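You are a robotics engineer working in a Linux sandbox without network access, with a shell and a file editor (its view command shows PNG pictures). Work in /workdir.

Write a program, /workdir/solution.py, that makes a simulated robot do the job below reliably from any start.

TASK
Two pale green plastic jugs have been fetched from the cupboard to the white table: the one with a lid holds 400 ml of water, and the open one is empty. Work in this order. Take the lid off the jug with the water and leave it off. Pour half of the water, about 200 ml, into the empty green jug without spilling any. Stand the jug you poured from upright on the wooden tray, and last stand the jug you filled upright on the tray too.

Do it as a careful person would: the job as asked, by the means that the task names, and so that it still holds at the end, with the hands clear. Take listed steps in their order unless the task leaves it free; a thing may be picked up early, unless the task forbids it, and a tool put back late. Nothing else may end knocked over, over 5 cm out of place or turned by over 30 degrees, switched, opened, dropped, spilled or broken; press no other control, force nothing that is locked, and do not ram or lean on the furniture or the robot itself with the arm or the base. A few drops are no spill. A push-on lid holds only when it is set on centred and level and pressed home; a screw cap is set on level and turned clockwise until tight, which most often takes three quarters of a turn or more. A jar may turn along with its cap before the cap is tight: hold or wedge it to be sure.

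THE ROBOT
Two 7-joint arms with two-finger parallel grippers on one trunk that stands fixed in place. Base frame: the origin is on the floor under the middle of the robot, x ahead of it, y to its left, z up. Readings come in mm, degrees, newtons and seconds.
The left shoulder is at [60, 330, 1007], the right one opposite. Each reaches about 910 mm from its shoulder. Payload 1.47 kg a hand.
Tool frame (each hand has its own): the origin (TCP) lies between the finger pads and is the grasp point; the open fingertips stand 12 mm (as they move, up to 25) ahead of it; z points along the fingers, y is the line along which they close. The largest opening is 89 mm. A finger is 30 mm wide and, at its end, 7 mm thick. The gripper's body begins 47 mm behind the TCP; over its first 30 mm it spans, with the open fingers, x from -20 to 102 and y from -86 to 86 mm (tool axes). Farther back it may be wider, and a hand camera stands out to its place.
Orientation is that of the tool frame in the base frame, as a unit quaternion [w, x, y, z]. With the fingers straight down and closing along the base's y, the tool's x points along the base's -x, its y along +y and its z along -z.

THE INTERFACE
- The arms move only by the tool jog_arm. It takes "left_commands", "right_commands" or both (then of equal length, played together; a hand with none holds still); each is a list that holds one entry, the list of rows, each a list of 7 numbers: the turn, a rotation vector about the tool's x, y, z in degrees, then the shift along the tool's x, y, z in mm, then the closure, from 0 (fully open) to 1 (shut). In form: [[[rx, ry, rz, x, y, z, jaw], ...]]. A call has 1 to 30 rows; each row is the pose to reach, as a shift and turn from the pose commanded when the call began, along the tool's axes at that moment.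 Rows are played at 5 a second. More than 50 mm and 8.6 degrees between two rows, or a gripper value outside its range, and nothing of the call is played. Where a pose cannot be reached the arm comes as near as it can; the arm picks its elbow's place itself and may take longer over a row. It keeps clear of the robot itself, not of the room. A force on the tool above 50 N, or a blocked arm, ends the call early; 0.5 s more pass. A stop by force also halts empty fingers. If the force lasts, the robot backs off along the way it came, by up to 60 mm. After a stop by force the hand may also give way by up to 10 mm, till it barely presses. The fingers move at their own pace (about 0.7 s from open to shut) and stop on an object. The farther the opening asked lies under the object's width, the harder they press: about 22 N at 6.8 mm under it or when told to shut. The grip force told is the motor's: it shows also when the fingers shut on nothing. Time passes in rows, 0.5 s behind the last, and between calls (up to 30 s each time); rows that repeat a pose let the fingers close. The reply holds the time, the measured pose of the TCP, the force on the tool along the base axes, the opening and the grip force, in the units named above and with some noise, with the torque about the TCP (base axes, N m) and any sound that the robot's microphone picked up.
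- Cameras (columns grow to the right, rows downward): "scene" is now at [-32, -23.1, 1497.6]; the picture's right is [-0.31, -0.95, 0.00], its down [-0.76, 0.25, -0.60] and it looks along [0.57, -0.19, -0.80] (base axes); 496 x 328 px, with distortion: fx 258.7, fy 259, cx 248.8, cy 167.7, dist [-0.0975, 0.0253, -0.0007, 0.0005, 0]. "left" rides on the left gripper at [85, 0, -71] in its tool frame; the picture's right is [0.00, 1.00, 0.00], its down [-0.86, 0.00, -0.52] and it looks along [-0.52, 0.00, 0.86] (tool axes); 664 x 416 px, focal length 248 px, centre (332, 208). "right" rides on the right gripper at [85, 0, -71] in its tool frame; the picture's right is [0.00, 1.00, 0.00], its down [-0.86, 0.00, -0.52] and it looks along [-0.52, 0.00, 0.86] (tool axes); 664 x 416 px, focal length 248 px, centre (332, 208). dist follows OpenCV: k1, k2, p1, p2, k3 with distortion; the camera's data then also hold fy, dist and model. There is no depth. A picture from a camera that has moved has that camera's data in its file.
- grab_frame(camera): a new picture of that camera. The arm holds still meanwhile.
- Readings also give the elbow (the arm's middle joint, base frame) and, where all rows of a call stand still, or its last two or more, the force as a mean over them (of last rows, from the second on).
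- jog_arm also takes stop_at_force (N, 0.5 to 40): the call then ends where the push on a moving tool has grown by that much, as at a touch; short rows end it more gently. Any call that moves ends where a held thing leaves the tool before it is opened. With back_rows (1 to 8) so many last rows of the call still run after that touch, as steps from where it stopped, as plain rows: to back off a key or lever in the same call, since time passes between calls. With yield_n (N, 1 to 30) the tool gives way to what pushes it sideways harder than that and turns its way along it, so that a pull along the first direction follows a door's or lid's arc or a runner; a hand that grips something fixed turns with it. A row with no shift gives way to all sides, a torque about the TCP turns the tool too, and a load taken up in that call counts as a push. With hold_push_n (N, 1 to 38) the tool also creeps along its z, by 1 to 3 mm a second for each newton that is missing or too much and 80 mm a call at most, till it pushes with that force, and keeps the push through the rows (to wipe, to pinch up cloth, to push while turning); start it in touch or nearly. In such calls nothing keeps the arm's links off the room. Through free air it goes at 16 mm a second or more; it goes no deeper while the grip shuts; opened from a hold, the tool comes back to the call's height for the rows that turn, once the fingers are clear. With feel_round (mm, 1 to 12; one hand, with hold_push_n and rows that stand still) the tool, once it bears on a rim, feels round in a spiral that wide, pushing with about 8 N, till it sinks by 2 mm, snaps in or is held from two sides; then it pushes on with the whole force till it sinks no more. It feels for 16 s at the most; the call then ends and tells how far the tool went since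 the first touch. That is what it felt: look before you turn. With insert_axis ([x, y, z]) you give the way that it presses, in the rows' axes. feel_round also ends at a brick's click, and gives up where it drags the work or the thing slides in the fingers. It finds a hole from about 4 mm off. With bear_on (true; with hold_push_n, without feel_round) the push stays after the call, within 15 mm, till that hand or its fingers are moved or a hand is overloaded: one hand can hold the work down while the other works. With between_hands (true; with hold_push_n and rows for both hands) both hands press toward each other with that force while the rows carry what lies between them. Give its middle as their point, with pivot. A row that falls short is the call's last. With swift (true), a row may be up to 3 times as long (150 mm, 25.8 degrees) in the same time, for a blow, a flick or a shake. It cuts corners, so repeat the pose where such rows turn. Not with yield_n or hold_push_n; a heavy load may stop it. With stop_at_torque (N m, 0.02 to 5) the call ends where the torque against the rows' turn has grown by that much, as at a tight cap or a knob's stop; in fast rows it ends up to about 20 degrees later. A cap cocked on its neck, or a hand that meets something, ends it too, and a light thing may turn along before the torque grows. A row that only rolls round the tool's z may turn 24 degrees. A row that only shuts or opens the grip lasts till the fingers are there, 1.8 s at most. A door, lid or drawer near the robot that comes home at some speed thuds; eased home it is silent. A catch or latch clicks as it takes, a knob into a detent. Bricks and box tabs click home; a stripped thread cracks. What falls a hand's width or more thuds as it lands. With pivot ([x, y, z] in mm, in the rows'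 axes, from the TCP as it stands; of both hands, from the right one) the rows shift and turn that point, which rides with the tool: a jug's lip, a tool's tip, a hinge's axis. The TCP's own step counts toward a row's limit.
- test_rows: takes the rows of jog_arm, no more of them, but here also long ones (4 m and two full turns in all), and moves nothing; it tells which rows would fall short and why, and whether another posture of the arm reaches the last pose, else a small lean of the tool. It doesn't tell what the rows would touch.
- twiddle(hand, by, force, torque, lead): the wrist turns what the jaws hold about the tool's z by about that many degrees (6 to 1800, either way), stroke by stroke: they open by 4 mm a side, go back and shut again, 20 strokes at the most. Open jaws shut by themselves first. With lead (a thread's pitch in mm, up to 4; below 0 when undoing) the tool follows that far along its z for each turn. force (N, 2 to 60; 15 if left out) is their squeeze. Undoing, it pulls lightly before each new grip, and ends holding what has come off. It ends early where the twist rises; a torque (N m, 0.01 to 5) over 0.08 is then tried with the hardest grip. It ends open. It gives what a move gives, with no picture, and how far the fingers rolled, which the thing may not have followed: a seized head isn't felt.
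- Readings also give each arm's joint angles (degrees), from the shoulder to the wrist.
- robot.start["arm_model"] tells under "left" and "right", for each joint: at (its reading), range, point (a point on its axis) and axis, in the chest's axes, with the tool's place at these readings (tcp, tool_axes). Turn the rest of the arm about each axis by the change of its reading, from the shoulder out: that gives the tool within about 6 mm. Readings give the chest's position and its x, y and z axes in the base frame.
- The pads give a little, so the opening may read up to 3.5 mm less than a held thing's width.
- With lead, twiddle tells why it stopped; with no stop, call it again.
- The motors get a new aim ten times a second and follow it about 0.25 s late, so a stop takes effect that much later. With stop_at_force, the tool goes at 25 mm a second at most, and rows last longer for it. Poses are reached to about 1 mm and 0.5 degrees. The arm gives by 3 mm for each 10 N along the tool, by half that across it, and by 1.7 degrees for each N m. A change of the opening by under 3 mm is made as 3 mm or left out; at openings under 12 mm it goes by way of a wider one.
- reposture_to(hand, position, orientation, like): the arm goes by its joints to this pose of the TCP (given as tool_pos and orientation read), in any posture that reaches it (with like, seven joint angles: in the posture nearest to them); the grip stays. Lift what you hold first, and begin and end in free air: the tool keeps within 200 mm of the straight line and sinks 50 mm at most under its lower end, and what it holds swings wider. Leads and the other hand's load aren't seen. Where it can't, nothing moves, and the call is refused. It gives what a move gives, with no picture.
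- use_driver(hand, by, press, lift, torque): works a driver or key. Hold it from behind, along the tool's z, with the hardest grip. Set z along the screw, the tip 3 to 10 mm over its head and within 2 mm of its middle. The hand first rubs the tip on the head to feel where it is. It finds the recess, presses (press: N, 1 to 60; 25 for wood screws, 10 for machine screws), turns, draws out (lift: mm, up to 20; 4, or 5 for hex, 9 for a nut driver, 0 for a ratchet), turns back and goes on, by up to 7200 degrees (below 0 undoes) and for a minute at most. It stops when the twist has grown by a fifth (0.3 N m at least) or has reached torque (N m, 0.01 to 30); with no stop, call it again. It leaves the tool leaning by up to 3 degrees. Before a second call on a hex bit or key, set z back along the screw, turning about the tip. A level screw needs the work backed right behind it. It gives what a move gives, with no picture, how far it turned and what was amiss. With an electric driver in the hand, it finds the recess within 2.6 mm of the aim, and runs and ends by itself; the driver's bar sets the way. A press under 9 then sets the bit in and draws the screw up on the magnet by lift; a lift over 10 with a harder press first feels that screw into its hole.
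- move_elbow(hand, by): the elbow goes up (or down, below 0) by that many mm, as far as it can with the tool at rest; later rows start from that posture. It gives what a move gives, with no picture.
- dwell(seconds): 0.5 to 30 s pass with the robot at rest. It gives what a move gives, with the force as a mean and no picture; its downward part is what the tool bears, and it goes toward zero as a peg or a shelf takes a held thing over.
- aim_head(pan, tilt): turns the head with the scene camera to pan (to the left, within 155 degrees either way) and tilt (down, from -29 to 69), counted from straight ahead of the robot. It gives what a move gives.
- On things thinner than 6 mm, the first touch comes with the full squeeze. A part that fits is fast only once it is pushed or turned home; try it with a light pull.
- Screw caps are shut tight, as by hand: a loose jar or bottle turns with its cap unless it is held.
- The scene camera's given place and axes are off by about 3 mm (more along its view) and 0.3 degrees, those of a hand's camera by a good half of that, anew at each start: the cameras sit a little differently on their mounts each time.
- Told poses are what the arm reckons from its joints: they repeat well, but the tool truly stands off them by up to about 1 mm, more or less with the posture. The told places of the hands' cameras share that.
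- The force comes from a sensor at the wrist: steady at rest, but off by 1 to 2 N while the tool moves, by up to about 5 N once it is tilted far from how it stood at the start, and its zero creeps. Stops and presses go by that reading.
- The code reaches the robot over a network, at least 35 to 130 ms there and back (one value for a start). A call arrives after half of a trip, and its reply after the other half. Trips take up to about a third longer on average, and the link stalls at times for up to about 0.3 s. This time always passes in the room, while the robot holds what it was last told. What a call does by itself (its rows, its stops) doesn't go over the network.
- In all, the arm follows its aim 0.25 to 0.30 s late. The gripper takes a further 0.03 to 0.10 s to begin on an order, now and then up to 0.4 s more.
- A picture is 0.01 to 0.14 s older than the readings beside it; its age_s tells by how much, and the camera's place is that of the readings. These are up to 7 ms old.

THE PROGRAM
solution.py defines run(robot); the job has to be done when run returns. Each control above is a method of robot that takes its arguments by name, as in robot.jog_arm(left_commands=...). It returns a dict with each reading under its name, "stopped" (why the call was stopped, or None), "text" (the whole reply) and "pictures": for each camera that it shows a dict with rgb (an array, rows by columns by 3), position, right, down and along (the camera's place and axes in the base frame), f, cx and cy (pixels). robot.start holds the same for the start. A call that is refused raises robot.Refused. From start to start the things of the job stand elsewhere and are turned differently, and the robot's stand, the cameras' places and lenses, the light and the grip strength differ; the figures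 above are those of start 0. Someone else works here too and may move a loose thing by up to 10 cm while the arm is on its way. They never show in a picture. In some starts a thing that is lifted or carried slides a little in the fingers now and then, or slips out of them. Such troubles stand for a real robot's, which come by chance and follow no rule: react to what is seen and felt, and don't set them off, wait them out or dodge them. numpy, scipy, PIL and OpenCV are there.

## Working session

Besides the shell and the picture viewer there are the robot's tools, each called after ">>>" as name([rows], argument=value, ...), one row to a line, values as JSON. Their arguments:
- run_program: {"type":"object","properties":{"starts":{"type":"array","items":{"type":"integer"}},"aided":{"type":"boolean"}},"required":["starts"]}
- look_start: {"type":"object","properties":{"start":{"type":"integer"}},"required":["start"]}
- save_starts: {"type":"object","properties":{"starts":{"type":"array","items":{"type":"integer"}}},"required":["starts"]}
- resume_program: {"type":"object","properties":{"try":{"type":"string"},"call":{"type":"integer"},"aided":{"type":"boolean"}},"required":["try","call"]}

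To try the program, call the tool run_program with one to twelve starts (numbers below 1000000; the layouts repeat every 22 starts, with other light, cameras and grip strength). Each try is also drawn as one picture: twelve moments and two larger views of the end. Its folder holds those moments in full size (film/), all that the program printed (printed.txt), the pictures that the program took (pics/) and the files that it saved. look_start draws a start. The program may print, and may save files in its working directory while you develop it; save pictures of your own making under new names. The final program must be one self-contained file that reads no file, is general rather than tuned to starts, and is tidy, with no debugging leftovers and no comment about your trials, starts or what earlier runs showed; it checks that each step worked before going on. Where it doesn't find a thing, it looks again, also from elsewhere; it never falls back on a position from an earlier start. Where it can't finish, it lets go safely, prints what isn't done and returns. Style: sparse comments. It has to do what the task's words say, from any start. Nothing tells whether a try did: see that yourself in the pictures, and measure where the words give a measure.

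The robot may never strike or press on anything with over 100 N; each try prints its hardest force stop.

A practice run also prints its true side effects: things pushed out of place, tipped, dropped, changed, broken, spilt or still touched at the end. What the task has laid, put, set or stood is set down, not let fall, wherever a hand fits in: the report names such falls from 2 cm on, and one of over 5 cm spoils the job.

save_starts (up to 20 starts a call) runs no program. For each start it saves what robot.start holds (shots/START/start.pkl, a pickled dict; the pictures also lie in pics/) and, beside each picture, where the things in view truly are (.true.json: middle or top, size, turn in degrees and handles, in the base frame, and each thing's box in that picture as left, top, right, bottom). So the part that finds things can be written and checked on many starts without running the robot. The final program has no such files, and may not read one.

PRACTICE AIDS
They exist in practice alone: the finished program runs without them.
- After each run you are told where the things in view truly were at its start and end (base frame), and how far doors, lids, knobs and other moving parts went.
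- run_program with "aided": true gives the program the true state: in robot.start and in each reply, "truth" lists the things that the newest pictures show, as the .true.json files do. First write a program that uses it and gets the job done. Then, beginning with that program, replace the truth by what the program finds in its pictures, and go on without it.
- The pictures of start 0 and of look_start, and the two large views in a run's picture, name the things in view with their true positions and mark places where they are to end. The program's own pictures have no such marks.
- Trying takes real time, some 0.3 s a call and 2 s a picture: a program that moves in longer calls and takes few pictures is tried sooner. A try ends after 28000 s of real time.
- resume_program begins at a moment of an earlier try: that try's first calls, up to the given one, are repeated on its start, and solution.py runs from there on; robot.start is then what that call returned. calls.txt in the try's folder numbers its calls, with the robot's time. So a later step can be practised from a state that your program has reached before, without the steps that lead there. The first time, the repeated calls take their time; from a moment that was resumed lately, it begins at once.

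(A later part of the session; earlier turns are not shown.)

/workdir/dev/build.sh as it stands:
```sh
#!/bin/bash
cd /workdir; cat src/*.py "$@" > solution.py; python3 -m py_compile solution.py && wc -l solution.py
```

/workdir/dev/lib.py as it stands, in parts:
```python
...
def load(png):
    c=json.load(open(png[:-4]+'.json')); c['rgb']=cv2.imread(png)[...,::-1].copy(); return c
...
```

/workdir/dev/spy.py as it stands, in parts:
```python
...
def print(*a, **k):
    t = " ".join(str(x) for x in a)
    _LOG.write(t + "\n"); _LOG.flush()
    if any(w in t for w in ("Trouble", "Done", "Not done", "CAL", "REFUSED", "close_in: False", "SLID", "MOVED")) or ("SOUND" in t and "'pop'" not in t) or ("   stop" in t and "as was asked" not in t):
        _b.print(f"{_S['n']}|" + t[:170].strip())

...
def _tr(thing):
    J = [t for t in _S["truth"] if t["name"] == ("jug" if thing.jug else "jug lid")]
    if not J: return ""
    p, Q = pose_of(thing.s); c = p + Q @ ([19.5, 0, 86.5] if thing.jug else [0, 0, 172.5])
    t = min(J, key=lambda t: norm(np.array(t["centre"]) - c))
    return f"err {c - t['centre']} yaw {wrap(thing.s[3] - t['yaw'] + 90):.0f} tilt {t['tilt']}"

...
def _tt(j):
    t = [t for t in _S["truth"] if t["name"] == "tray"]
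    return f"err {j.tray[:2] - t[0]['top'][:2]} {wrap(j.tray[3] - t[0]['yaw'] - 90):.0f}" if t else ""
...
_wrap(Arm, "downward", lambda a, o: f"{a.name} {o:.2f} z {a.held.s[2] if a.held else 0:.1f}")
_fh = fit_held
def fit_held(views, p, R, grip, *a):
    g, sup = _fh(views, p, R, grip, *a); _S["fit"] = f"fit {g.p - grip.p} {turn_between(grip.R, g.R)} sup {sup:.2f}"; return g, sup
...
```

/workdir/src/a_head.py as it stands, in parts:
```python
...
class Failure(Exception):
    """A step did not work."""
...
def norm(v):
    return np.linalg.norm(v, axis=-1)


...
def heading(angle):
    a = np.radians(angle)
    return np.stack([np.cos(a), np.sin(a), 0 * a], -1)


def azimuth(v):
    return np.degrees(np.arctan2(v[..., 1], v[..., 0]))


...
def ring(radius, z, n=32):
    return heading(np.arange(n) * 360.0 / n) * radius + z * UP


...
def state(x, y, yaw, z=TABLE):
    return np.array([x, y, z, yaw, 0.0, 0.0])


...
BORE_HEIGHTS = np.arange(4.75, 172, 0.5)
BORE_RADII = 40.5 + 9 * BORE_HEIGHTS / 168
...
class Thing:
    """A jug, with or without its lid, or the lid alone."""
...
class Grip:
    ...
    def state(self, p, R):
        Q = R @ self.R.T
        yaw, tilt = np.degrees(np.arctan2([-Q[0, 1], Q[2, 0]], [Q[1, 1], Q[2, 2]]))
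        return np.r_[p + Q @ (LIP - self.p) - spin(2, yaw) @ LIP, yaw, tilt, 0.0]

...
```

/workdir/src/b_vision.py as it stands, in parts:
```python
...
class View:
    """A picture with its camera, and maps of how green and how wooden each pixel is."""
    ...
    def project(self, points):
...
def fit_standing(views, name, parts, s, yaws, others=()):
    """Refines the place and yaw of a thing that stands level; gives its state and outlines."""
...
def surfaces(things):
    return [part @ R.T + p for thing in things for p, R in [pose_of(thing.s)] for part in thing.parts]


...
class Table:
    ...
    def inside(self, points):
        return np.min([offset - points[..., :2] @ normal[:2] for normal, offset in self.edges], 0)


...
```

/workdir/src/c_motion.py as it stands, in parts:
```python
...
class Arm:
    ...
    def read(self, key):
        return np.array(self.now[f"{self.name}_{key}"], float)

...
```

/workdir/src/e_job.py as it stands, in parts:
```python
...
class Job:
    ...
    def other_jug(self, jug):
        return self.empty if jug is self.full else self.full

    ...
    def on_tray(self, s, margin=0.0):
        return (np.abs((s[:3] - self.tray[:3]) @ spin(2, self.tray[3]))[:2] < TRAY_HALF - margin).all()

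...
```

```bash
cd /workdir; cat > dev/wg.py <<'E'
exec(open('dev/lib.py').read())
import re
def water2(view, jug, others, lat=(0,)):
    p = fit_standing([view], "plastic", jug.parts, jug.s, jug.s[3:4], surfaces(others))[3][0]
    distance, away = norm(p - view.eye), azimuth(p - view.eye)
    p = p - 0.005 * distance * heading(away)
    shade = np.log(cv2.GaussianBlur(view.cam["rgb"].astype(np.float32), (0, 0), 0.7) + 8)
    shade = shade[..., 0] - 0.7 * shade[..., 2]
    res=[]
    for l in lat:
        rims = [view.project(np.array([ring(r + side * 1.5 * distance / view.cam["f"], z, 120) for r, z in zip(BORE_RADII, BORE_HEIGHTS)]) + p + l*heading(away+90)).astype(np.float32) for side in (-1, 1)]
        (inner, outer), clear = ([cv2.remap(image, uv, None, cv2.INTER_LINEAR) for uv in rims] for image in (shade, view.clear))
        seen = np.minimum(*clear) > 0.9
        edge = (np.clip((outer - inner) / 0.08, -1, 1) * seen).sum(1) / np.maximum(seen.sum(1), 60)
        edge[(BORE_HEIGHTS < 14) | (BORE_HEIGHTS > 100)] = 0
        res.append((edge.max(), np.pi * (BORE_RADII[:edge.argmax()] ** 2).sum() / 2000, l))
    e,ml,l=max(res); return f"{ml:.0f}({e:.2f},{l})"
for run in sys.argv[1:]:
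    L=open(run+'/log.txt').read().split('\n')
    files=sorted(glob.glob(run+'/pics/*_[lr]*.png')); eyes={f:np.array(json.load(open(f[:-4]+'.json'))['position']) for f in files}
    s=held=None; todo=[]
    for l in L:
        m=re.search(r'locate: empty jug \w+ \dv \[([^\]]*)\]',l)
        if m: s=state(*np.array(m[1].split(),float))
        m=re.search(r'check_grip:.*sup [\d.]+ \[([^\]]*)\]',l)
        if m: held=np.array(m[1].split(),float)
        m=re.search(r'water_in empty jug (\w+) from (\d+)',l)
        if m: todo.append((m[1],int(m[2]),s,held))
    print(run, re.search(r'holds \d+',open(run+'/log.txt').read())[0],[t[0] for t in todo])
    done=set()
    for r,d,s,held in todo:
        for f in files:
            if f not in done and abs(norm(eyes[f]-s[:3])-d)<1.5:
                done.add(f); v=View(load(f)); j=Thing('e',s); o=[Thing('f',held)]
                print('   ',f[-13:],water2(v,j,[]),water2(v,j,o),water2(v,j,o,np.arange(-6,6.1,1.5)))
E
python3 dev/wg.py runs/029* runs/030*
```

```text
runs/029_start40 holds 194 ['None', '118', '191']
    095_right.png 0(0.00,0) 0(0.00,0) 0(0.00,6.0)
    099_right.png 0(0.00,0) 0(0.00,0) 0(0.00,6.0)
    110_right.png 126(0.17,0) 124(0.18,0) 121(0.19,-1.5)
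    114_right.png 118(0.31,0) 121(0.31,0) 121(0.31,0.0)
    118_right.png 124(0.33,0) 124(0.33,0) 124(0.33,0.0)
    128_right.png 191(0.34,0) 191(0.34,0) 191(0.34,0.0)
runs/030_start43 holds 200 ['124', '202']
    010_right.png 0(0.00,0) 0(0.00,0) 0(0.00,6.0)
    014_right.png 0(0.00,0) 0(0.00,0) 0(0.00,6.0)
    082_right.png 269(0.19,0) 272(0.19,0) 263(0.21,1.5)
    091_right.png 0(0.00,0) 0(0.00,0) 0(0.00,6.0)
    095_right.png 0(0.00,0) 0(0.00,0) 0(0.00,6.0)
    106_right.png 124(0.44,0) 124(0.44,0) 124(0.44,0.0)
    110_right.png 121(0.47,0) 121(0.47,0) 121(0.47,0.0)
    120_right.png 205(0.51,0) 205(0.51,0) 205(0.51,0.0)
    148_right.png 205(0.49,0) 205(0.49,0) 205(0.49,0.0)
    151_right.png 200(0.52,0) 200(0.51,0) 200(0.51,0.0)
    190_right.png 61(0.04,0) 61(0.04,0) 91(0.04,-4.5)
runs/030_start44 holds 202 ['137', '202']
    090_right.png 0(0.00,0) 0(0.00,0) 0(0.00,6.0)
    094_right.png 0(0.00,0) 0(0.00,0) 369(0.02,-6.0)
    105_right.png 137(0.35,0) 140(0.35,0) 146(0.35,-1.5)
    109_right.png 137(0.35,0) 140(0.35,0) 140(0.35,0.0)
    119_right.png 202(0.39,0) 205(0.40,0) 214(0.41,-1.5)
runs/030_start45 holds 188 ['146', '197']
    /124_left.png 560(0.03,0) 415(0.02,0) 469(0.06,-6.0)
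    /129_left.png 560(0.05,0) 560(0.05,0) 511(0.08,-4.5)
    /139_left.png 146(0.44,0) 146(0.44,0) 146(0.44,0.0)
    /143_left.png 146(0.43,0) 146(0.43,0) 146(0.43,0.0)
    /152_left.png 194(0.54,0) 194(0.54,0) 194(0.54,0.0)
runs/030_start46 holds 200 ['129', '205']
    /075_left.png 137(0.05,0) 137(0.05,0) 124(0.11,4.5)
    /080_left.png 378(0.06,0) 378(0.06,0) 132(0.09,-6.0)
    /091_left.png 129(0.57,0) 129(0.57,0) 129(0.57,0.0)
    /095_left.png 129(0.59,0) 129(0.59,0) 129(0.59,1.5)
    /105_left.png 205(0.59,0) 205(0.59,0) 205(0.59,0.0)
runs/030_start47 holds 177 ['146', '188']
    093_right.png 0(0.00,0) 0(0.00,0) 329(0.01,-6.0)
    097_right.png 0(0.00,0) 0(0.00,0) 418(0.03,6.0)
    108_right.png 146(0.33,0) 149(0.33,0) 149(0.33,0.0)
    112_right.png 149(0.36,0) 146(0.36,0) 146(0.36,0.0)
    122_right.png 188(0.44,0) 188(0.44,0) 188(0.44,0.0)
runs/030_start48 holds 197 ['None', '143', '205']
    /108_left.png 444(0.17,0) 444(0.17,0) 456(0.19,-3.0)
    /112_left.png 444(0.16,0) 440(0.16,0) 456(0.18,-3.0)
    /123_left.png 444(0.23,0) 444(0.23,0) 69(0.24,6.0)
    /127_left.png 146(0.41,0) 146(0.41,0) 146(0.41,0.0)
    /131_left.png 140(0.39,0) 140(0.39,0) 140(0.39,0.0)
    /140_left.png 205(0.52,0) 205(0.52,0) 205(0.52,0.0)
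runs/030_start49 holds 202 ['143', '214']
    092_right.png 0(0.00,0) 0(0.00,0) 524(0.03,4.5)
    096_right.png 482(0.01,0) 482(0.00,0) 560(0.05,-4.5)
    107_right.png 143(0.37,0) 146(0.37,0) 149(0.38,-1.5)
    111_right.png 146(0.36,0) 146(0.36,0) 149(0.36,-1.5)
    121_right.png 214(0.45,0) 217(0.45,0) 217(0.45,0.0)
runs/030_start50 holds 194 ['143', '200']
    099_right.png 0(0.00,0) 0(0.00,0) 302(0.01,4.5)
    103_right.png 0(0.00,0) 0(0.00,0) 444(0.02,6.0)
    114_right.png 143(0.31,0) 143(0.31,0) 143(0.31,0.0)
    118_right.png 143(0.27,0) 143(0.27,0) 143(0.27,0.0)
    128_right.png 200(0.40,0) 200(0.40,0) 200(0.40,0.0)
runs/030_start51 holds 0 ['129', '205']
    093_right.png 0(0.00,0) 0(0.00,0) 403(0.02,-4.5)
    097_right.png 0(0.00,0) 0(0.00,0) 543(0.02,6.0)
    108_right.png 129(0.44,0) 129(0.45,0) 129(0.45,0.0)
    112_right.png 132(0.47,0) 132(0.47,0) 132(0.47,0.0)
    122_right.png 205(0.46,0) 205(0.46,0) 205(0.46,0.0)
runs/030_start52 holds 191 ['146', '205']
    /116_left.png 220(0.04,0) 220(0.04,0) 214(0.06,6.0)
    /120_left.png 335(0.05,0) 335(0.05,0) 220(0.08,6.0)
    /130_left.png 146(0.56,0) 146(0.56,0) 146(0.56,0.0)
    /135_left.png 143(0.55,0) 143(0.55,0) 143(0.55,0.0)
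    /144_left.png 205(0.68,0) 205(0.68,0) 205(0.68,0.0)
    /040_left.png 434(0.02,0) 434(0.02,0) 231(0.05,1.5)
runs/030_start57 holds 194 ['124', '197']
    /118_left.png 214(0.07,0) 214(0.07,0) 214(0.08,1.5)
    /122_left.png 214(0.05,0) 214(0.05,0) 220(0.07,1.5)
    /133_left.png 124(0.52,0) 124(0.52,0) 124(0.52,0.0)
    /137_left.png 124(0.55,0) 124(0.55,0) 124(0.55,0.0)
    /146_left.png 197(0.61,0) 197(0.61,0) 197(0.61,0.0)
runs/030_start65 holds 191 ['135', '194']
    011_right.png 0(0.00,0) 0(0.00,0) 0(0.00,6.0)
    015_right.png 0(0.00,0) 0(0.00,0) 0(0.00,6.0)
    088_right.png 82(0.21,0) 82(0.21,0) 85(0.24,-4.5)
    098_right.png 0(0.00,0) 0(0.00,0) 0(0.00,6.0)
    102_right.png 0(0.00,0) 0(0.00,0) 0(0.00,6.0)
    113_right.png 135(0.43,0) 135(0.43,0) 137(0.45,-1.5)
    117_right.png 135(0.42,0) 135(0.42,0) 137(0.44,-1.5)
    127_right.png 194(0.41,0) 194(0.41,0) 191(0.43,-1.5)
    159_right.png 191(0.47,0) 191(0.47,0) 191(0.49,-1.5)
    162_right.png 188(0.44,0) 188(0.44,0) 188(0.46,-1.5)
    202_right.png 266(0.04,0) 266(0.04,0) 296(0.05,6.0)
```

```bash
cd /workdir; python3 - <<'E'
s=open('dev/spy.py').read()
s=s.replace('''_fh = fit_held
''','''_lo = Job.locate
def _lo2(j, jug, v):
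    b = jug.s.copy(); o = _lo(j, jug, v)
    if norm(jug.s[:2] - b[:2]) > 16: print(f"   MOVED {jug.name} by {jug.s[:2] - b[:2]} {o} {_tr(jug)}")
    return o
Job.locate = _lo2
_lt = Job.locate_tray
def _lt2(j, v):
    b = j.tray.copy(); o = _lt(j, v)
    if norm(j.tray[:2] - b[:2]) > 16: print(f"   MOVED tray by {j.tray[:2] - b[:2]} {_tt(j)}")
    return o
Job.locate_tray = _lt2
_fh = fit_held
''')
open('dev/spy.py','w').write(s)
E
dev/build.sh dev/spy.py
```

```text
1597 solution.py
```

>>> run_program(starts=[66], aided=true)

```text
start 66: the program ran to its end; ended at 366 s after 186 calls; force stops 0; side effects: none; picture: runs/031_start66/film.png
truly, at the start (base frame, mm): jug middle [570.0, -325.0, 797.0], turned -30.0 degrees; jug middle [584.0, -99.0, 797.0], turned 176.0 degrees; tray top [820.0, -158.0, 719.0], turned -90.0 degrees; jug lid middle [580.0, -308.0, 882.0], turned -30.0 degrees
truly, at the end (base frame, mm): jug middle [831.0, -62.0, 806.0], turned 54.0 degrees; jug middle [770.0, -212.0, 806.0], turned -168.0 degrees; tray top [820.0, -158.0, 719.0], turned -90.0 degrees
42|stop 42 jog_arm stopped in row 4 (right hand): the held thing left the tool; the commanded pose is now the measured one [-0.1, -0.3, -0.3] [-0.2, -0.1, -0.6]
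42|Trouble: the lid slipped out of the fingers
109|[109 223s] check_grip: SLID [ 93.   -7.1 128. ] fit [0.  3.5 3.5] [0. 0. 0.] sup 0.78 [ 629.1 -181.9  746.6  -50.4   54.     0. ] err [ 0.1 -0.6 -0.3] yaw 1 tilt 53
130|[130 270s] check_grip: SLID [ 93.  -10.6 131. ] fit [ 0.  -3.5  3. ] [0. 3. 0.] sup 0.87 [816.2 -52.9 795.4 -36.4   0.    0. ] err [ 0.9  2.5 -1.1] yaw -0 tilt 3
156|CAL filled jug holds 191; poured 206; water 400; lag 1.8
186|Done.
```

View /workdir/runs/031_start66/film.png

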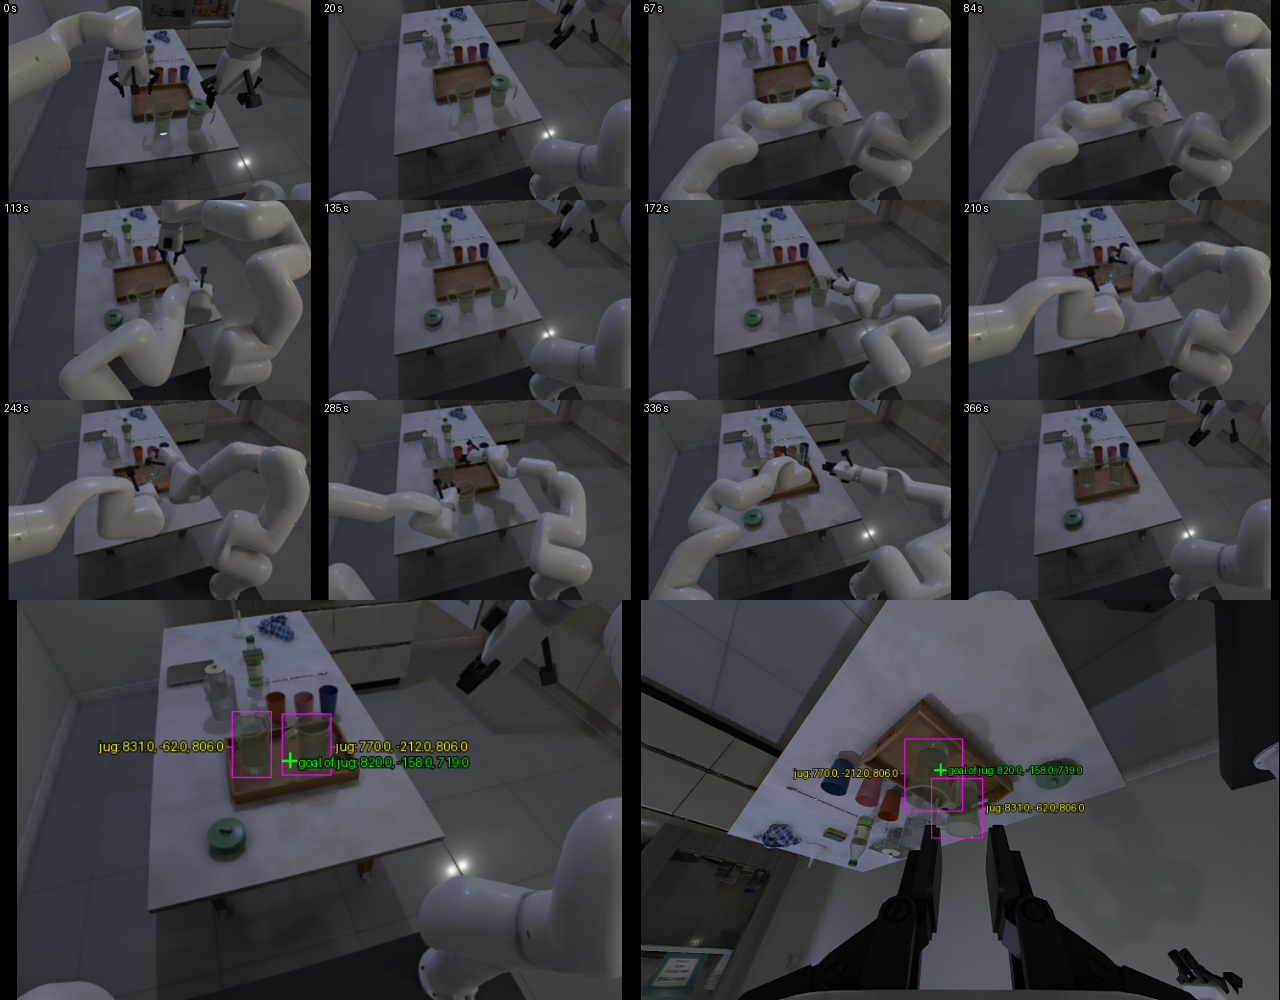

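```bash
cd /workdir; cat runs/031_start66/log.txt | cut -c1-220 | head -70; cat runs/031_start66/printed.txt; sed -n 30,60p runs/031_start66/calls.txt | cut -c1-200
```

```text
   lid_colour 0.18
   lid_colour 0.08
[10 19s] survey: (array([ 581., -305., -121.]), 'err [ 1.   3.3 -0.5] yaw -1 tilt 0', array([ 582. , -115.5,   87. ]), 'err [-1.   3.  -0.5] yaw 1 tilt 0', array([ 813., -152.,    1.]), 'err [-7.  6.] 1', 1438)
[13 19s] locate: full jug True 3v [ 579.5 -306.  -121. ] err [-0.5  2.3 -0.5] yaw -1 tilt 0
[13 19s] locate_tray: True [ 814.  -153.5    1. ] err [-6.   4.5] 1
[13 19s] locate: empty jug True 3v [ 581.5 -116.    86. ] err [-1.1  2.5 -0.5] yaw 0 tilt 0
[13 19s] plan_taking: full jug turning False l+1 e0.69 c0.59 ['in'] yaw -121 turn None
[13 19s] plan_taking: full jug turning True l+1 e0.83 c0.90 ['in'] yaw -152 turn r+0 e1.00 c0.06 ['in', 'turn', 'out'] yaw -121
[18 49s] locate: empty jug True 2v [ 581.5 -120.    86. ] err [-1.1 -1.5 -0.5] yaw 0 tilt 0
[18 49s] locate: full jug True 2v [ 578.  -309.5 -119. ] err [-1.5 -1.6 -0.5] yaw 1 tilt 0
[20 54s] locate: full jug True 1v [ 580.  -309.5 -117. ] err [ 1.1 -1.9 -0.5] yaw 3 tilt 0
   water_in full jug 403 from 291
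[22 56s] locate: full jug True 1v [ 580.  -309.5 -117.5] err [ 1.  -1.8 -0.5] yaw 2 tilt 0
[24 59s] close_in: True l+1 e0.69 c0.59 ['in'] yaw -121 gap 8.8 27.6 F [ 0.5  1.1 -0.1]
[29 67s] locate: empty jug True 2v [ 582.5 -118.    88.5] err [-1.   0.5 -0.5] yaw 2 tilt 0
[29 67s] locate: full jug True 2v [ 577. -310. -118.] err [ 1.8 -2.2 -0.5] yaw -1 tilt 0
   tab -4.0
[31 70s] locate: full jug True 1v [ 576.5 -310.5 -118. ] err [ 1.3 -2.7 -0.5] yaw -1 tilt 0
   tab -8.0
[33 74s] close_in: True r+0 e0.72 c0.96 ['in', 'pull', 'to stand', 'down', 'out'] yaw -118 gap 10.4 27.7 F [-2.   0.8  0.1]
[34 75s] downward: right -0.48 z 710.0
   SOUND 35 {'heard': 'pop'}
[37 84s] downward: right 0.59 z 760.0
   stop 42 jog_arm stopped in row 4 (right hand): the held thing left the tool; the commanded pose is now the measured one [-0.1, -0.3, -0.3] [-0.2, -0.1, -0.6]
Trouble: the lid slipped out of the fingers
[55 120s] locate: full jug True 3v [ 575.  -306.5 -118. ] err [-0.2  1.3 -0.5] yaw -1 tilt 0
[55 120s] locate_tray: True [ 815.  -152.5    1. ] err [-5.   5.5] 1
[55 120s] locate: empty jug True 3v [ 582.5 -116.    87. ] err [-0.5  2.5 -0.5] yaw 1 tilt 0
   lid_colour 0.06
   lid_colour 0.08
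   lid at [559.6  79.5 710. ] expected [559.6  69.5]
[58 120s] locate: full jug True 3v [ 575. -306. -118.] err [-0.2  1.8 -0.5] yaw -1 tilt 0
[58 120s] locate_tray: True [ 814.5 -152.5    1. ] err [-5.5  5.5] 1
[58 120s] locate: empty jug True 3v [ 582.5 -116.    87. ] err [-0.5  2.5 -0.5] yaw 1 tilt 0
[58 120s] plan_taking: full jug turning False r+1 e0.54 c0.21 ['in', 'to pour', 'pour', 'to stand', 'down', 'out'] yaw -118 turn None
[58 120s] plan_taking: full jug turning True r+1 e1.00 c0.51 ['in', 'to pour', 'pour', 'to stand', 'down', 'out'] yaw -62 turn r+0 e1.00 c0.06 ['in', 'turn', 'out'] yaw -118
   repost 60 right [-19.1   0.6  13.8 108.2  -0.1  71.3 112.8] off [-4.4  0.1  4.5 -0.1 -0.2  0.1  0.1]
[62 137s] locate: empty jug True 2v [ 582.5 -115.    87. ] err [-0.5  3.5 -0.5] yaw 1 tilt 0
[62 137s] locate: full jug True 2v [ 575.  -305.5 -117.5] err [-0.   2.2 -0.5] yaw -0 tilt 0
[64 141s] locate: full jug True 1v [ 575.  -305.5 -117.5] err [-0.   2.2 -0.5] yaw -0 tilt 0
[66 145s] close_in: True r+0 e1.00 c0.06 ['in', 'turn', 'out'] yaw -118 gap 25.9 28.3 F [-0.3 -0.9  0.1]
   repost 73 right [-117.1   62.    92.1  151.7   -5.9   -3.8  -66.8] off [-0.1  0.4 -1.1 -0.2 -5.1  0.3  3.7]
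[75 163s] locate: empty jug True 2v [ 585.5 -117.5   86.5] err [ 2.7  1.  -0.5] yaw 0 tilt 0
[75 163s] locate: full jug True 2v [ 579.  -310.5  -63. ] err [ 0.9 -3.9 -0.5] yaw 0 tilt 0
[77 167s] locate: full jug True 1v [ 578.  -311.5  -62. ] err [ 0.2 -4.7 -0.5] yaw 1 tilt 0
   water_in full jug 400 from 289
[79 169s] locate: full jug True 1v [ 578.5 -311.   -61.5] err [ 0.8 -4.1 -0.5] yaw 2 tilt 0
[81 172s] close_in: True r+1 e1.00 c0.51 ['in', 'to pour', 'pour', 'to stand', 'down', 'out'] yaw -62 gap 8.8 27.7 F [-1.3  1.4  0.3]
[84 180s] watch: left [ 410.   -73.1 1050.4]
[92 187s] locate: empty jug True 3v [ 581.5 -119.5   86. ] err [-1.1 -1.  -0.5] yaw 0 tilt 0
[92 187s] check_grip: [ 93.  -10.6 124.5] fit [0.  0.5 8. ] [ 0. -4.  0.] sup 0.81 [ 679.4 -237.1  782.6  -50.4    0.     0. ] err [-1.2 -2.1 -1.9] yaw -0 tilt 2
[93 196s] tip: 54.0 poured 0 of 400 lag 1.9 q [-53.8  31.2  65.1 137.   -2.6 -43.1 -84. ]
[96 196s] locate: empty jug True 3v [ 582.  -119.5   86. ] err [-0.6 -1.  -0.5] yaw 0 tilt 0
[96 196s] check_grip: [ 93.  -10.6 124.5] fit [0.  0.5 0. ] [ 0. -1.  0.] sup 0.67 [ 629.5 -177.5  748.7  -50.4   54.     0. ] err [ 4.5 -0.2 -1.3] yaw 2 tilt 52
[97 199s] tip: 54.0 poured 0 of 400 lag 1.9 q [-53.6  31.3  65.  136.8  -2.7 -43.  -84.1]
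[98 202s] tip: 61.6 poured 0 of 400 lag 1.9 q [-48.7  28.2  62.2 138.6  -0.5 -49.1 -88.5]
[100 210s] tip: 69.1 poured 0 of 400 lag 1.9 q [-43.5  26.4  59.3 139.8   1.6 -54.7 -93.9]
[102 220s] tip: 54.0 poured 0 of 400 lag 1.9 q [-53.1  30.8  64.4 136.9  -2.9 -43.3 -83.6]
[105 220s] locate: empty jug True 3v [ 582.  -119.5   86. ] err [-0.6 -1.  -0.5] yaw 0 tilt 0
   water_in empty jug 124 from 491
[106 223s] tip: 54.0 poured 127 of 400 lag 2.0 q [-53.1  30.8  64.4 136.9  -2.8 -43.3 -83.6]
[109 223s] locate: empty jug True 3v [ 581.5 -119.5   85.5] err [-1.  -1.1 -0.5] yaw -0 tilt 0
[109 223s] check_grip: SLID [ 93.   -7.1 128. ] fit [0.  3.5 3.5] [0. 0. 0.] sup 0.78 [ 629.1 -181.9  746.6  -50.4   54.     0. ] err [ 0.1 -0.6 -0.3] yaw 1 tilt 53
[110 226s] tip: 54.0 poured 127 of 400 lag 2.0 q [-52.3  30.4  64.2 136.6  -2.1 -43.2 -83.6]
[111 230s] tip: 67.0 poured 127 of 400 lag 2.0 q [-44.2  27.1  60.4 139.2   2.6 -53.4 -93.9]
[112 235s] tip: 72.4 poured 127 of 400 lag 2.0 q [-40.3  26.2  58.3 139.9   4.1 -57.5 -97.9]
[114 246s] tip: 54.0 poured 127 of 400 lag 2.0 q [-52.3  30.7  64.6 136.7  -1.4 -43.7 -84.6]
[117 246s] locate: empty jug True 3v [ 581.5 -119.5   85.5] err [-1.  -1.1 -0.5] yaw -0 tilt 0
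   water_in empty jug 211 from 491
[118 254s] tip: 0.0 poured 206 of 400 lag 1.8 q [-66.1  62.9  72.1 114.4  -3.9   0.1 -66.5]
42|stop 42 jog_arm stopped in row 4 (right hand): the held thing left the tool; the commanded pose is now the measured one [-0.1, -0.3, -0.3] [-0.2, -0.1, -0.6]
42|Trouble: the lid slipped out of the fingers
109|[109 223s] check_grip: SLID [ 93.   -7.1 128. ] fit [0.  3.5 3.5] [0. 0. 0.] sup 0.78 [ 629.1 -181.9  746.6  -50.4   54.     0. ] err [ 0.1 -0.6 -0.3] yaw 1 tilt 53
130|[130 270s] check_grip: SLID [ 93.  -10.6 131. ] fit [ 0.  -3.5  3. ] [0. 3. 0.] sup 0.87 [816.2 -52.9 795.4 -36.4   0.    0. ] err [ 0.9  2.5 -1.1] yaw -0 tilt 3
156|CAL filled jug holds 191; poured 206; water 400; lag 1.8
186|Done.
30 69.9 s jog_arm
31 70.0 s grab_frame
32 72.4 s jog_arm
33 73.7 s jog_arm
34 74.8 s dwell
35 79.0 s jog_arm
36 83.2 s jog_arm
37 84.3 s dwell
38 87.5 s jog_arm
39 92.4 s jog_arm
40 94.2 s jog_arm
41 96.4 s jog_arm
42 98.0 s jog_arm
43 99.0 s jog_arm
44 101.2 s jog_arm
45 105.0 s jog_arm
46 106.2 s jog_arm
47 109.0 s jog_arm
48 112.7 s reposture_to
49 114.8 s reposture_to
50 116.8 s reposture_to
51 118.7 s reposture_to
52 120.5 s reposture_to
53 120.6 s grab_frame
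54 120.7 s grab_frame
55 120.9 s grab_frame
56 123.3 s grab_frame
57 123.5 s grab_frame
58 123.6 s grab_frame
59 135.2 s jog_arm
60 136.8 s reposture_to
```

>>> run_program(starts=[67,68,69,70,71,72,73,74,75,76,77,78], aided=true)

```text
start 67: the program ran to its end; ended at 371 s after 190 calls; force stops 0; side effects: none; picture: runs/032_start67/film.png
truly, at the start (base frame, mm): jug middle [494.0, -165.0, 797.0], turned -161.0 degrees; jug middle [465.0, 17.0, 797.0], turned -110.0 degrees; tray top [770.0, -18.0, 719.0], turned -90.0 degrees; jug lid middle [500.0, -183.0, 882.0], turned -161.0 degrees
truly, at the end (base frame, mm): jug middle [758.0, -112.0, 806.0], turned -123.0 degrees; jug middle [765.0, 77.0, 806.0], turned -68.0 degrees; tray top [770.0, -18.0, 719.0], turned -90.0 degrees
162|CAL filled jug holds 197; poured 202; water 397; lag 1.8
190|Done.

start 68: the program ran to its end; ended at 290 s after 152 calls; force stops 0; side effects: none; picture: runs/032_start68/film.png
truly, at the start (base frame, mm): jug middle [468.0, -125.0, 797.0], turned -19.0 degrees; jug middle [563.0, 72.0, 797.0], turned 16.0 degrees; tray top [820.0, 23.0, 719.0], turned -90.0 degrees; jug lid middle [474.0, -107.0, 882.0], turned -19.0 degrees
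truly, at the end (base frame, mm): jug middle [798.0, -60.0, 806.0], turned -119.0 degrees; jug middle [803.0, 122.0, 806.0], turned -63.0 degrees; tray top [820.0, 23.0, 719.0], turned -90.0 degrees
99|MOVED tray by [ -2.5 -16. ] err [-2.5 -9. ] 0
113|MOVED tray by [ 3. 16.] err [0.5 7. ] 0
123|CAL filled jug holds 191; poured 199; water 403; lag 1.8
152|Done.

start 69: the program ran to its end; ended at 365 s after 193 calls; force stops 0; side effects: none; picture: runs/032_start69/film.png
truly, at the start (base frame, mm): jug middle [475.0, -247.0, 797.0], turned -143.0 degrees; jug middle [544.0, 23.0, 797.0], turned 78.0 degrees; tray top [820.0, -104.0, 719.0], turned -90.0 degrees; jug lid middle [487.0, -262.0, 882.0], turned -143.0 degrees
truly, at the end (base frame, mm): jug middle [803.0, -192.0, 806.0], turned -108.0 degrees; jug middle [832.0, -4.0, 806.0], turned 152.0 degrees; tray top [820.0, -104.0, 719.0], turned -90.0 degrees
139|[139 270s] check_grip: SLID [ 93.   15.1 131. ] fit [0.  6.  7.5] [0. 3. 0.] sup 0.89 [ 820.5 -196.7  790.7  163.2    0.     0. ] err [1.9 5.  2.2] yaw 0 tilt 3
165|CAL filled jug holds 180; poured 198; water 397; lag 1.8
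193|Done.

start 70: the program ran to its end; ended at 372 s after 200 calls; force stops 0; side effects: none; picture: runs/032_start70/film.png
truly, at the start (base frame, mm): jug middle [410.0, -217.0, 797.0], turned 85.0 degrees; jug middle [420.0, 29.0, 797.0], turned 74.0 degrees; tray top [676.0, -30.0, 719.0], turned -90.0 degrees; jug lid middle [391.0, -215.0, 882.0], turned 85.0 degrees
truly, at the end (base frame, mm): jug middle [645.0, -113.0, 806.0], turned -113.0 degrees; jug middle [691.0, 87.0, 806.0], turned 116.0 degrees; tray top [676.0, -30.0, 719.0], turned -90.0 degrees
168|CAL filled jug holds 205; poured 208; water 393; lag 0.9
200|Done.

start 71: the program ran to its end; ended at 354 s after 201 calls; force stops 0; side effects: none; picture: runs/032_start71/film.png
truly, at the start (base frame, mm): jug middle [502.0, -187.0, 797.0], turned -142.0 degrees; jug middle [509.0, 11.0, 797.0], turned 114.0 degrees; tray top [827.0, -30.0, 719.0], turned -90.0 degrees; jug lid middle [514.0, -202.0, 882.0], turned -142.0 degrees
truly, at the end (base frame, mm): jug middle [804.0, -126.0, 806.0], turned -140.0 degrees; jug middle [836.0, 78.0, 806.0], turned 136.0 degrees; tray top [827.0, -30.0, 719.0], turned -90.0 degrees
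168|CAL filled jug holds 197; poured 204; water 397; lag 1.3
201|Done.

start 72: the program ran to its end; ended at 304 s after 164 calls; force stops 0; side effects: none; picture: runs/032_start72/film.png
truly, at the start (base frame, mm): jug middle [409.0, -123.0, 797.0], turned 14.0 degrees; jug middle [579.0, -1.0, 797.0], turned 5.0 degrees; tray top [817.0, -30.0, 719.0], turned -90.0 degrees; jug lid middle [404.0, -104.0, 882.0], turned 14.0 degrees
truly, at the end (base frame, mm): jug middle [801.0, 84.0, 806.0], turned -76.0 degrees; jug middle [772.0, -116.0, 806.0], turned -14.0 degrees; tray top [817.0, -30.0, 719.0], turned -90.0 degrees
140|CAL filled jug holds 197; poured 191; water 412; lag 2.7
164|Done.

start 73: the program ran to its end; ended at 332 s after 172 calls; force stops 0; side effects: none; picture: runs/032_start73/film.png
truly, at the start (base frame, mm): jug middle [510.0, -275.0, 797.0], turned 6.0 degrees; jug middle [513.0, -2.0, 797.0], turned -144.0 degrees; tray top [770.0, -117.0, 719.0], turned -90.0 degrees; jug lid middle [508.0, -256.0, 882.0], turned 6.0 degrees
truly, at the end (base frame, mm): jug middle [786.0, -12.0, 806.0], turned -68.0 degrees; jug middle [762.0, -214.0, 806.0], turned -64.0 degrees; tray top [770.0, -117.0, 719.0], turned -90.0 degrees
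144|CAL filled jug holds 208; poured 203; water 403; lag 1.7
158|[158 301s] check_grip: SLID [ 93.   -4.1 122.5] fit [0. 7. 6.] [0. 0. 0.] sup 0.89 [ 774.9 -203.2  793.  -153.8    0.     0. ] err [-1.6  2.2  1.5] yaw 0 tilt 1
172|Done.

start 74: the program ran to its end; ended at 352 s after 194 calls; force stops 0; side effects: none; picture: runs/032_start74/film.png
truly, at the start (base frame, mm): jug middle [445.0, -233.0, 797.0], turned 171.0 degrees; jug middle [468.0, 28.0, 797.0], turned 120.0 degrees; tray top [770.0, -55.0, 719.0], turned -90.0 degrees; jug lid middle [442.0, -252.0, 882.0], turned 171.0 degrees
truly, at the end (base frame, mm): jug middle [783.0, 21.0, 806.0], turned 34.0 degrees; jug middle [788.0, -166.0, 806.0], turned 54.0 degrees; tray top [770.0, -55.0, 719.0], turned -90.0 degrees
164|CAL filled jug holds 197; poured 206; water 390; lag 1.2
194|Done.

start 75: the program ran to its end; ended at 316 s after 171 calls; force stops 0; side effects: none; picture: runs/032_start75/film.png
truly, at the start (base frame, mm): jug middle [520.0, -277.0, 797.0], turned -30.0 degrees; jug middle [509.0, -83.0, 797.0], turned 170.0 degrees; tray top [763.0, -95.0, 719.0], turned -89.0 degrees; jug lid middle [530.0, -260.0, 882.0], turned -30.0 degrees
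truly, at the end (base frame, mm): jug middle [741.0, -27.0, 806.0], turned -77.0 degrees; jug middle [752.0, -192.0, 806.0], turned -141.0 degrees; tray top [763.0, -95.0, 719.0], turned -89.0 degrees
110|[110 215s] check_grip: SLID [ 93.   -8.1 125.5] fit [0.  1.5 7. ] [0. 1. 0.] sup 0.90 [ 759.2  -24.4  791.9 -166.8    0.     0. ] err [ 1.2 -3.8  3.4] yaw -1 tilt 1
138|CAL filled jug holds 205; poured 195; water 406; lag 2.9
171|Done.

start 76: the program ran to its end; ended at 324 s after 176 calls; force stops 0; side effects: none; picture: runs/032_start76/film.png
truly, at the start (base frame, mm): jug middle [520.0, -384.0, 797.0], turned -30.0 degrees; jug middle [524.0, -194.0, 797.0], turned -2.0 degrees; tray top [770.0, -217.0, 719.0], turned -90.0 degrees; jug lid middle [530.0, -367.0, 882.0], turned -30.0 degrees
truly, at the end (base frame, mm): jug middle [719.0, -130.0, 806.0], turned -93.0 degrees; jug middle [746.0, -312.0, 806.0], turned -52.0 degrees; tray top [770.0, -217.0, 719.0], turned -90.0 degrees
74|[74 127s] check_grip: SLID [ 93.   -2.1 117.5] fit [0. 9. 1.] [0. 7. 0.] sup 0.75 [ 396.  -250.2  788.3 -148.6    0.     0. ] err [ 2.4 -2.3  3.8] yaw 0 tilt 2
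78|[78 134s] check_grip: SLID [ 93.   -3.1 126.5] fit [ 0. -1.  9.] [ 0. -5.  0.] sup 0.88 [ 455.1 -216.7  743.4 -144.6   54.1    0. ] err [-1.1  1.8  1.7] yaw 0 tilt 53
91|[91 160s] check_grip: SLID [ 93.   -3.1 126.5] fit [ 0.  -2.   0.5] [0. 1. 0.] sup 0.83 [ 464.6 -216.6  748.7 -144.6   54.     0. ] err [-1.6  1.8  1.7] yaw 0 tilt 53
110|[110 210s] check_grip: SLID [ 93.   -7.6 132. ] fit [ 0.  -4.5  5.5] [0. 0. 0.] sup 0.85 [ 738.7 -134.5  793.5  176.3   -0.     0. ] err [ 2.2 -2.2  0. ] yaw -1 tilt 1
147|CAL filled jug holds 188; poured 196; water 403; lag 2.2
176|Done.

start 77: the program ran to its end; ended at 356 s after 190 calls; force stops 0; side effects: none; picture: runs/032_start77/film.png
truly, at the start (base frame, mm): jug middle [478.0, -264.0, 797.0], turned -21.0 degrees; jug middle [521.0, -31.0, 797.0], turned 131.0 degrees; tray top [770.0, -83.0, 719.0], turned -90.0 degrees; jug lid middle [485.0, -246.0, 882.0], turned -21.0 degrees
truly, at the end (base frame, mm): jug middle [747.0, -168.0, 806.0], turned -109.0 degrees; jug middle [789.0, 37.0, 806.0], turned 122.0 degrees; tray top [770.0, -83.0, 719.0], turned -90.0 degrees
161|CAL filled jug holds 194; poured 207; water 400; lag 1.6
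190|Done.

start 78: the program ran to its end; ended at 352 s after 188 calls; force stops 0; side effects: none; picture: runs/032_start78/film.png
truly, at the start (base frame, mm): jug middle [513.0, -226.0, 797.0], turned -176.0 degrees; jug middle [492.0, 153.0, 797.0], turned -77.0 degrees; tray top [742.0, 20.0, 719.0], turned -90.0 degrees; jug lid middle [514.0, -245.0, 882.0], turned -176.0 degrees
truly, at the end (base frame, mm): jug middle [745.0, 108.0, 806.0], turned 17.0 degrees; jug middle [723.0, -68.0, 806.0], turned -157.0 degrees; tray top [742.0, 20.0, 719.0], turned -90.0 degrees
157|CAL filled jug holds 211; poured 202; water 393; lag 1.7
188|Done.
```

```bash
cd /workdir; cat > dev/fake.py <<'E'

# fake displacements: the belief is shifted, so the real thing seems to have been moved
_F = {"rng": np.random.default_rng(), "done": set()}
def _once(k):
    if k in _F["done"]: return False
    _F["done"].add(k); return True
def _off(d, j=None, jug=None):
    for _ in range(100):
        o = np.r_[d * heading(_F["rng"].uniform(0, 360))[:2], 0, 0, 0, 0]
        if jug is None or (norm((jug.s + o - j.other_jug(jug).s)[:2]) > 150 and not j.on_tray(jug.s + o, -70) and j.table.inside(jug.s + o) > 60): break
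    print(f"   MOVED fake {o[:2]}"); return o
_pt = Job.plan_taking
def _pt2(j, jug, pour, turning):
    if not turning and _once("take" + jug.name): jug.s = jug.s + _off(90, j, jug)
    return _pt(j, jug, pour, turning)
Job.plan_taking = _pt2
_br = Job.bring
def _br2(j, arm, pour):
    if pour and _once("pour"): j.empty.s = j.empty.s + _off(70, j, j.empty)
    if not pour and _once("tray"): j.tray = j.tray + _off(50)
    return _br(j, arm, pour)
Job.bring = _br2
_ga = Job.gauge
def _ga2(j, arm, ml):
    o = _ga(j, arm, ml)
    if _once("mid"):
        j.poured = o; raise Failure("fake: moved during the pour")
    return o
Job.gauge = _ga2
E
dev/build.sh dev/spy.py dev/fake.py
```

```text
1626 solution.py
```

>>> run_program(starts=[79], aided=true)

```text
start 79: the program ran to its end; ended at 399 s after 217 calls; force stops 0; side effects: none; picture: runs/033_start79/film.png
truly, at the start (base frame, mm): jug middle [520.0, -343.0, 797.0], turned -30.0 degrees; jug middle [515.0, -94.0, 797.0], turned 47.0 degrees; tray top [770.0, -176.0, 719.0], turned -90.0 degrees; jug lid middle [530.0, -326.0, 882.0], turned -30.0 degrees
truly, at the end (base frame, mm): jug middle [757.0, -70.0, 806.0], turned -96.0 degrees; jug middle [756.0, -277.0, 806.0], turned 25.0 degrees; tray top [770.0, -176.0, 719.0], turned -90.0 degrees
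13|MOVED fake [12.4 89.1]
17|MOVED full jug by [-12.  -87.5] True err [ 2.1 -0.7 -0.5] yaw 0 tilt 0
18|[18 37s] close_in: False r+0 e1.00 c0.04 ['in', 'turn', 'out'] yaw -121 gap 52.0 0.1 F [-0.3  0.  -0.3]
75|MOVED fake [-14.7 -68.4]
86|MOVED empty jug by [16.  66.5] True err [-0.4 -2.2 -0.5] yaw 0 tilt 0
108|Trouble: fake: moved during the pour
132|MOVED fake [34.7 36. ]
143|MOVED tray by [-33. -23.] err [1.2 4. ] -0
170|MOVED fake [ 49.8 -74.9]
175|MOVED empty jug by [-50.  79.] True err [ 0.2 -0.4 -0.5] yaw 1 tilt 0
176|[176 329s] close_in: False r+1 e1.00 c0.19 ['in', 'to stand', 'down', 'out'] yaw -42 gap 24.4 0.1 F [-0.2 -1.  -1. ]
189|CAL filled jug holds 191; poured 200; water 403; lag 1.9
217|Done.
```

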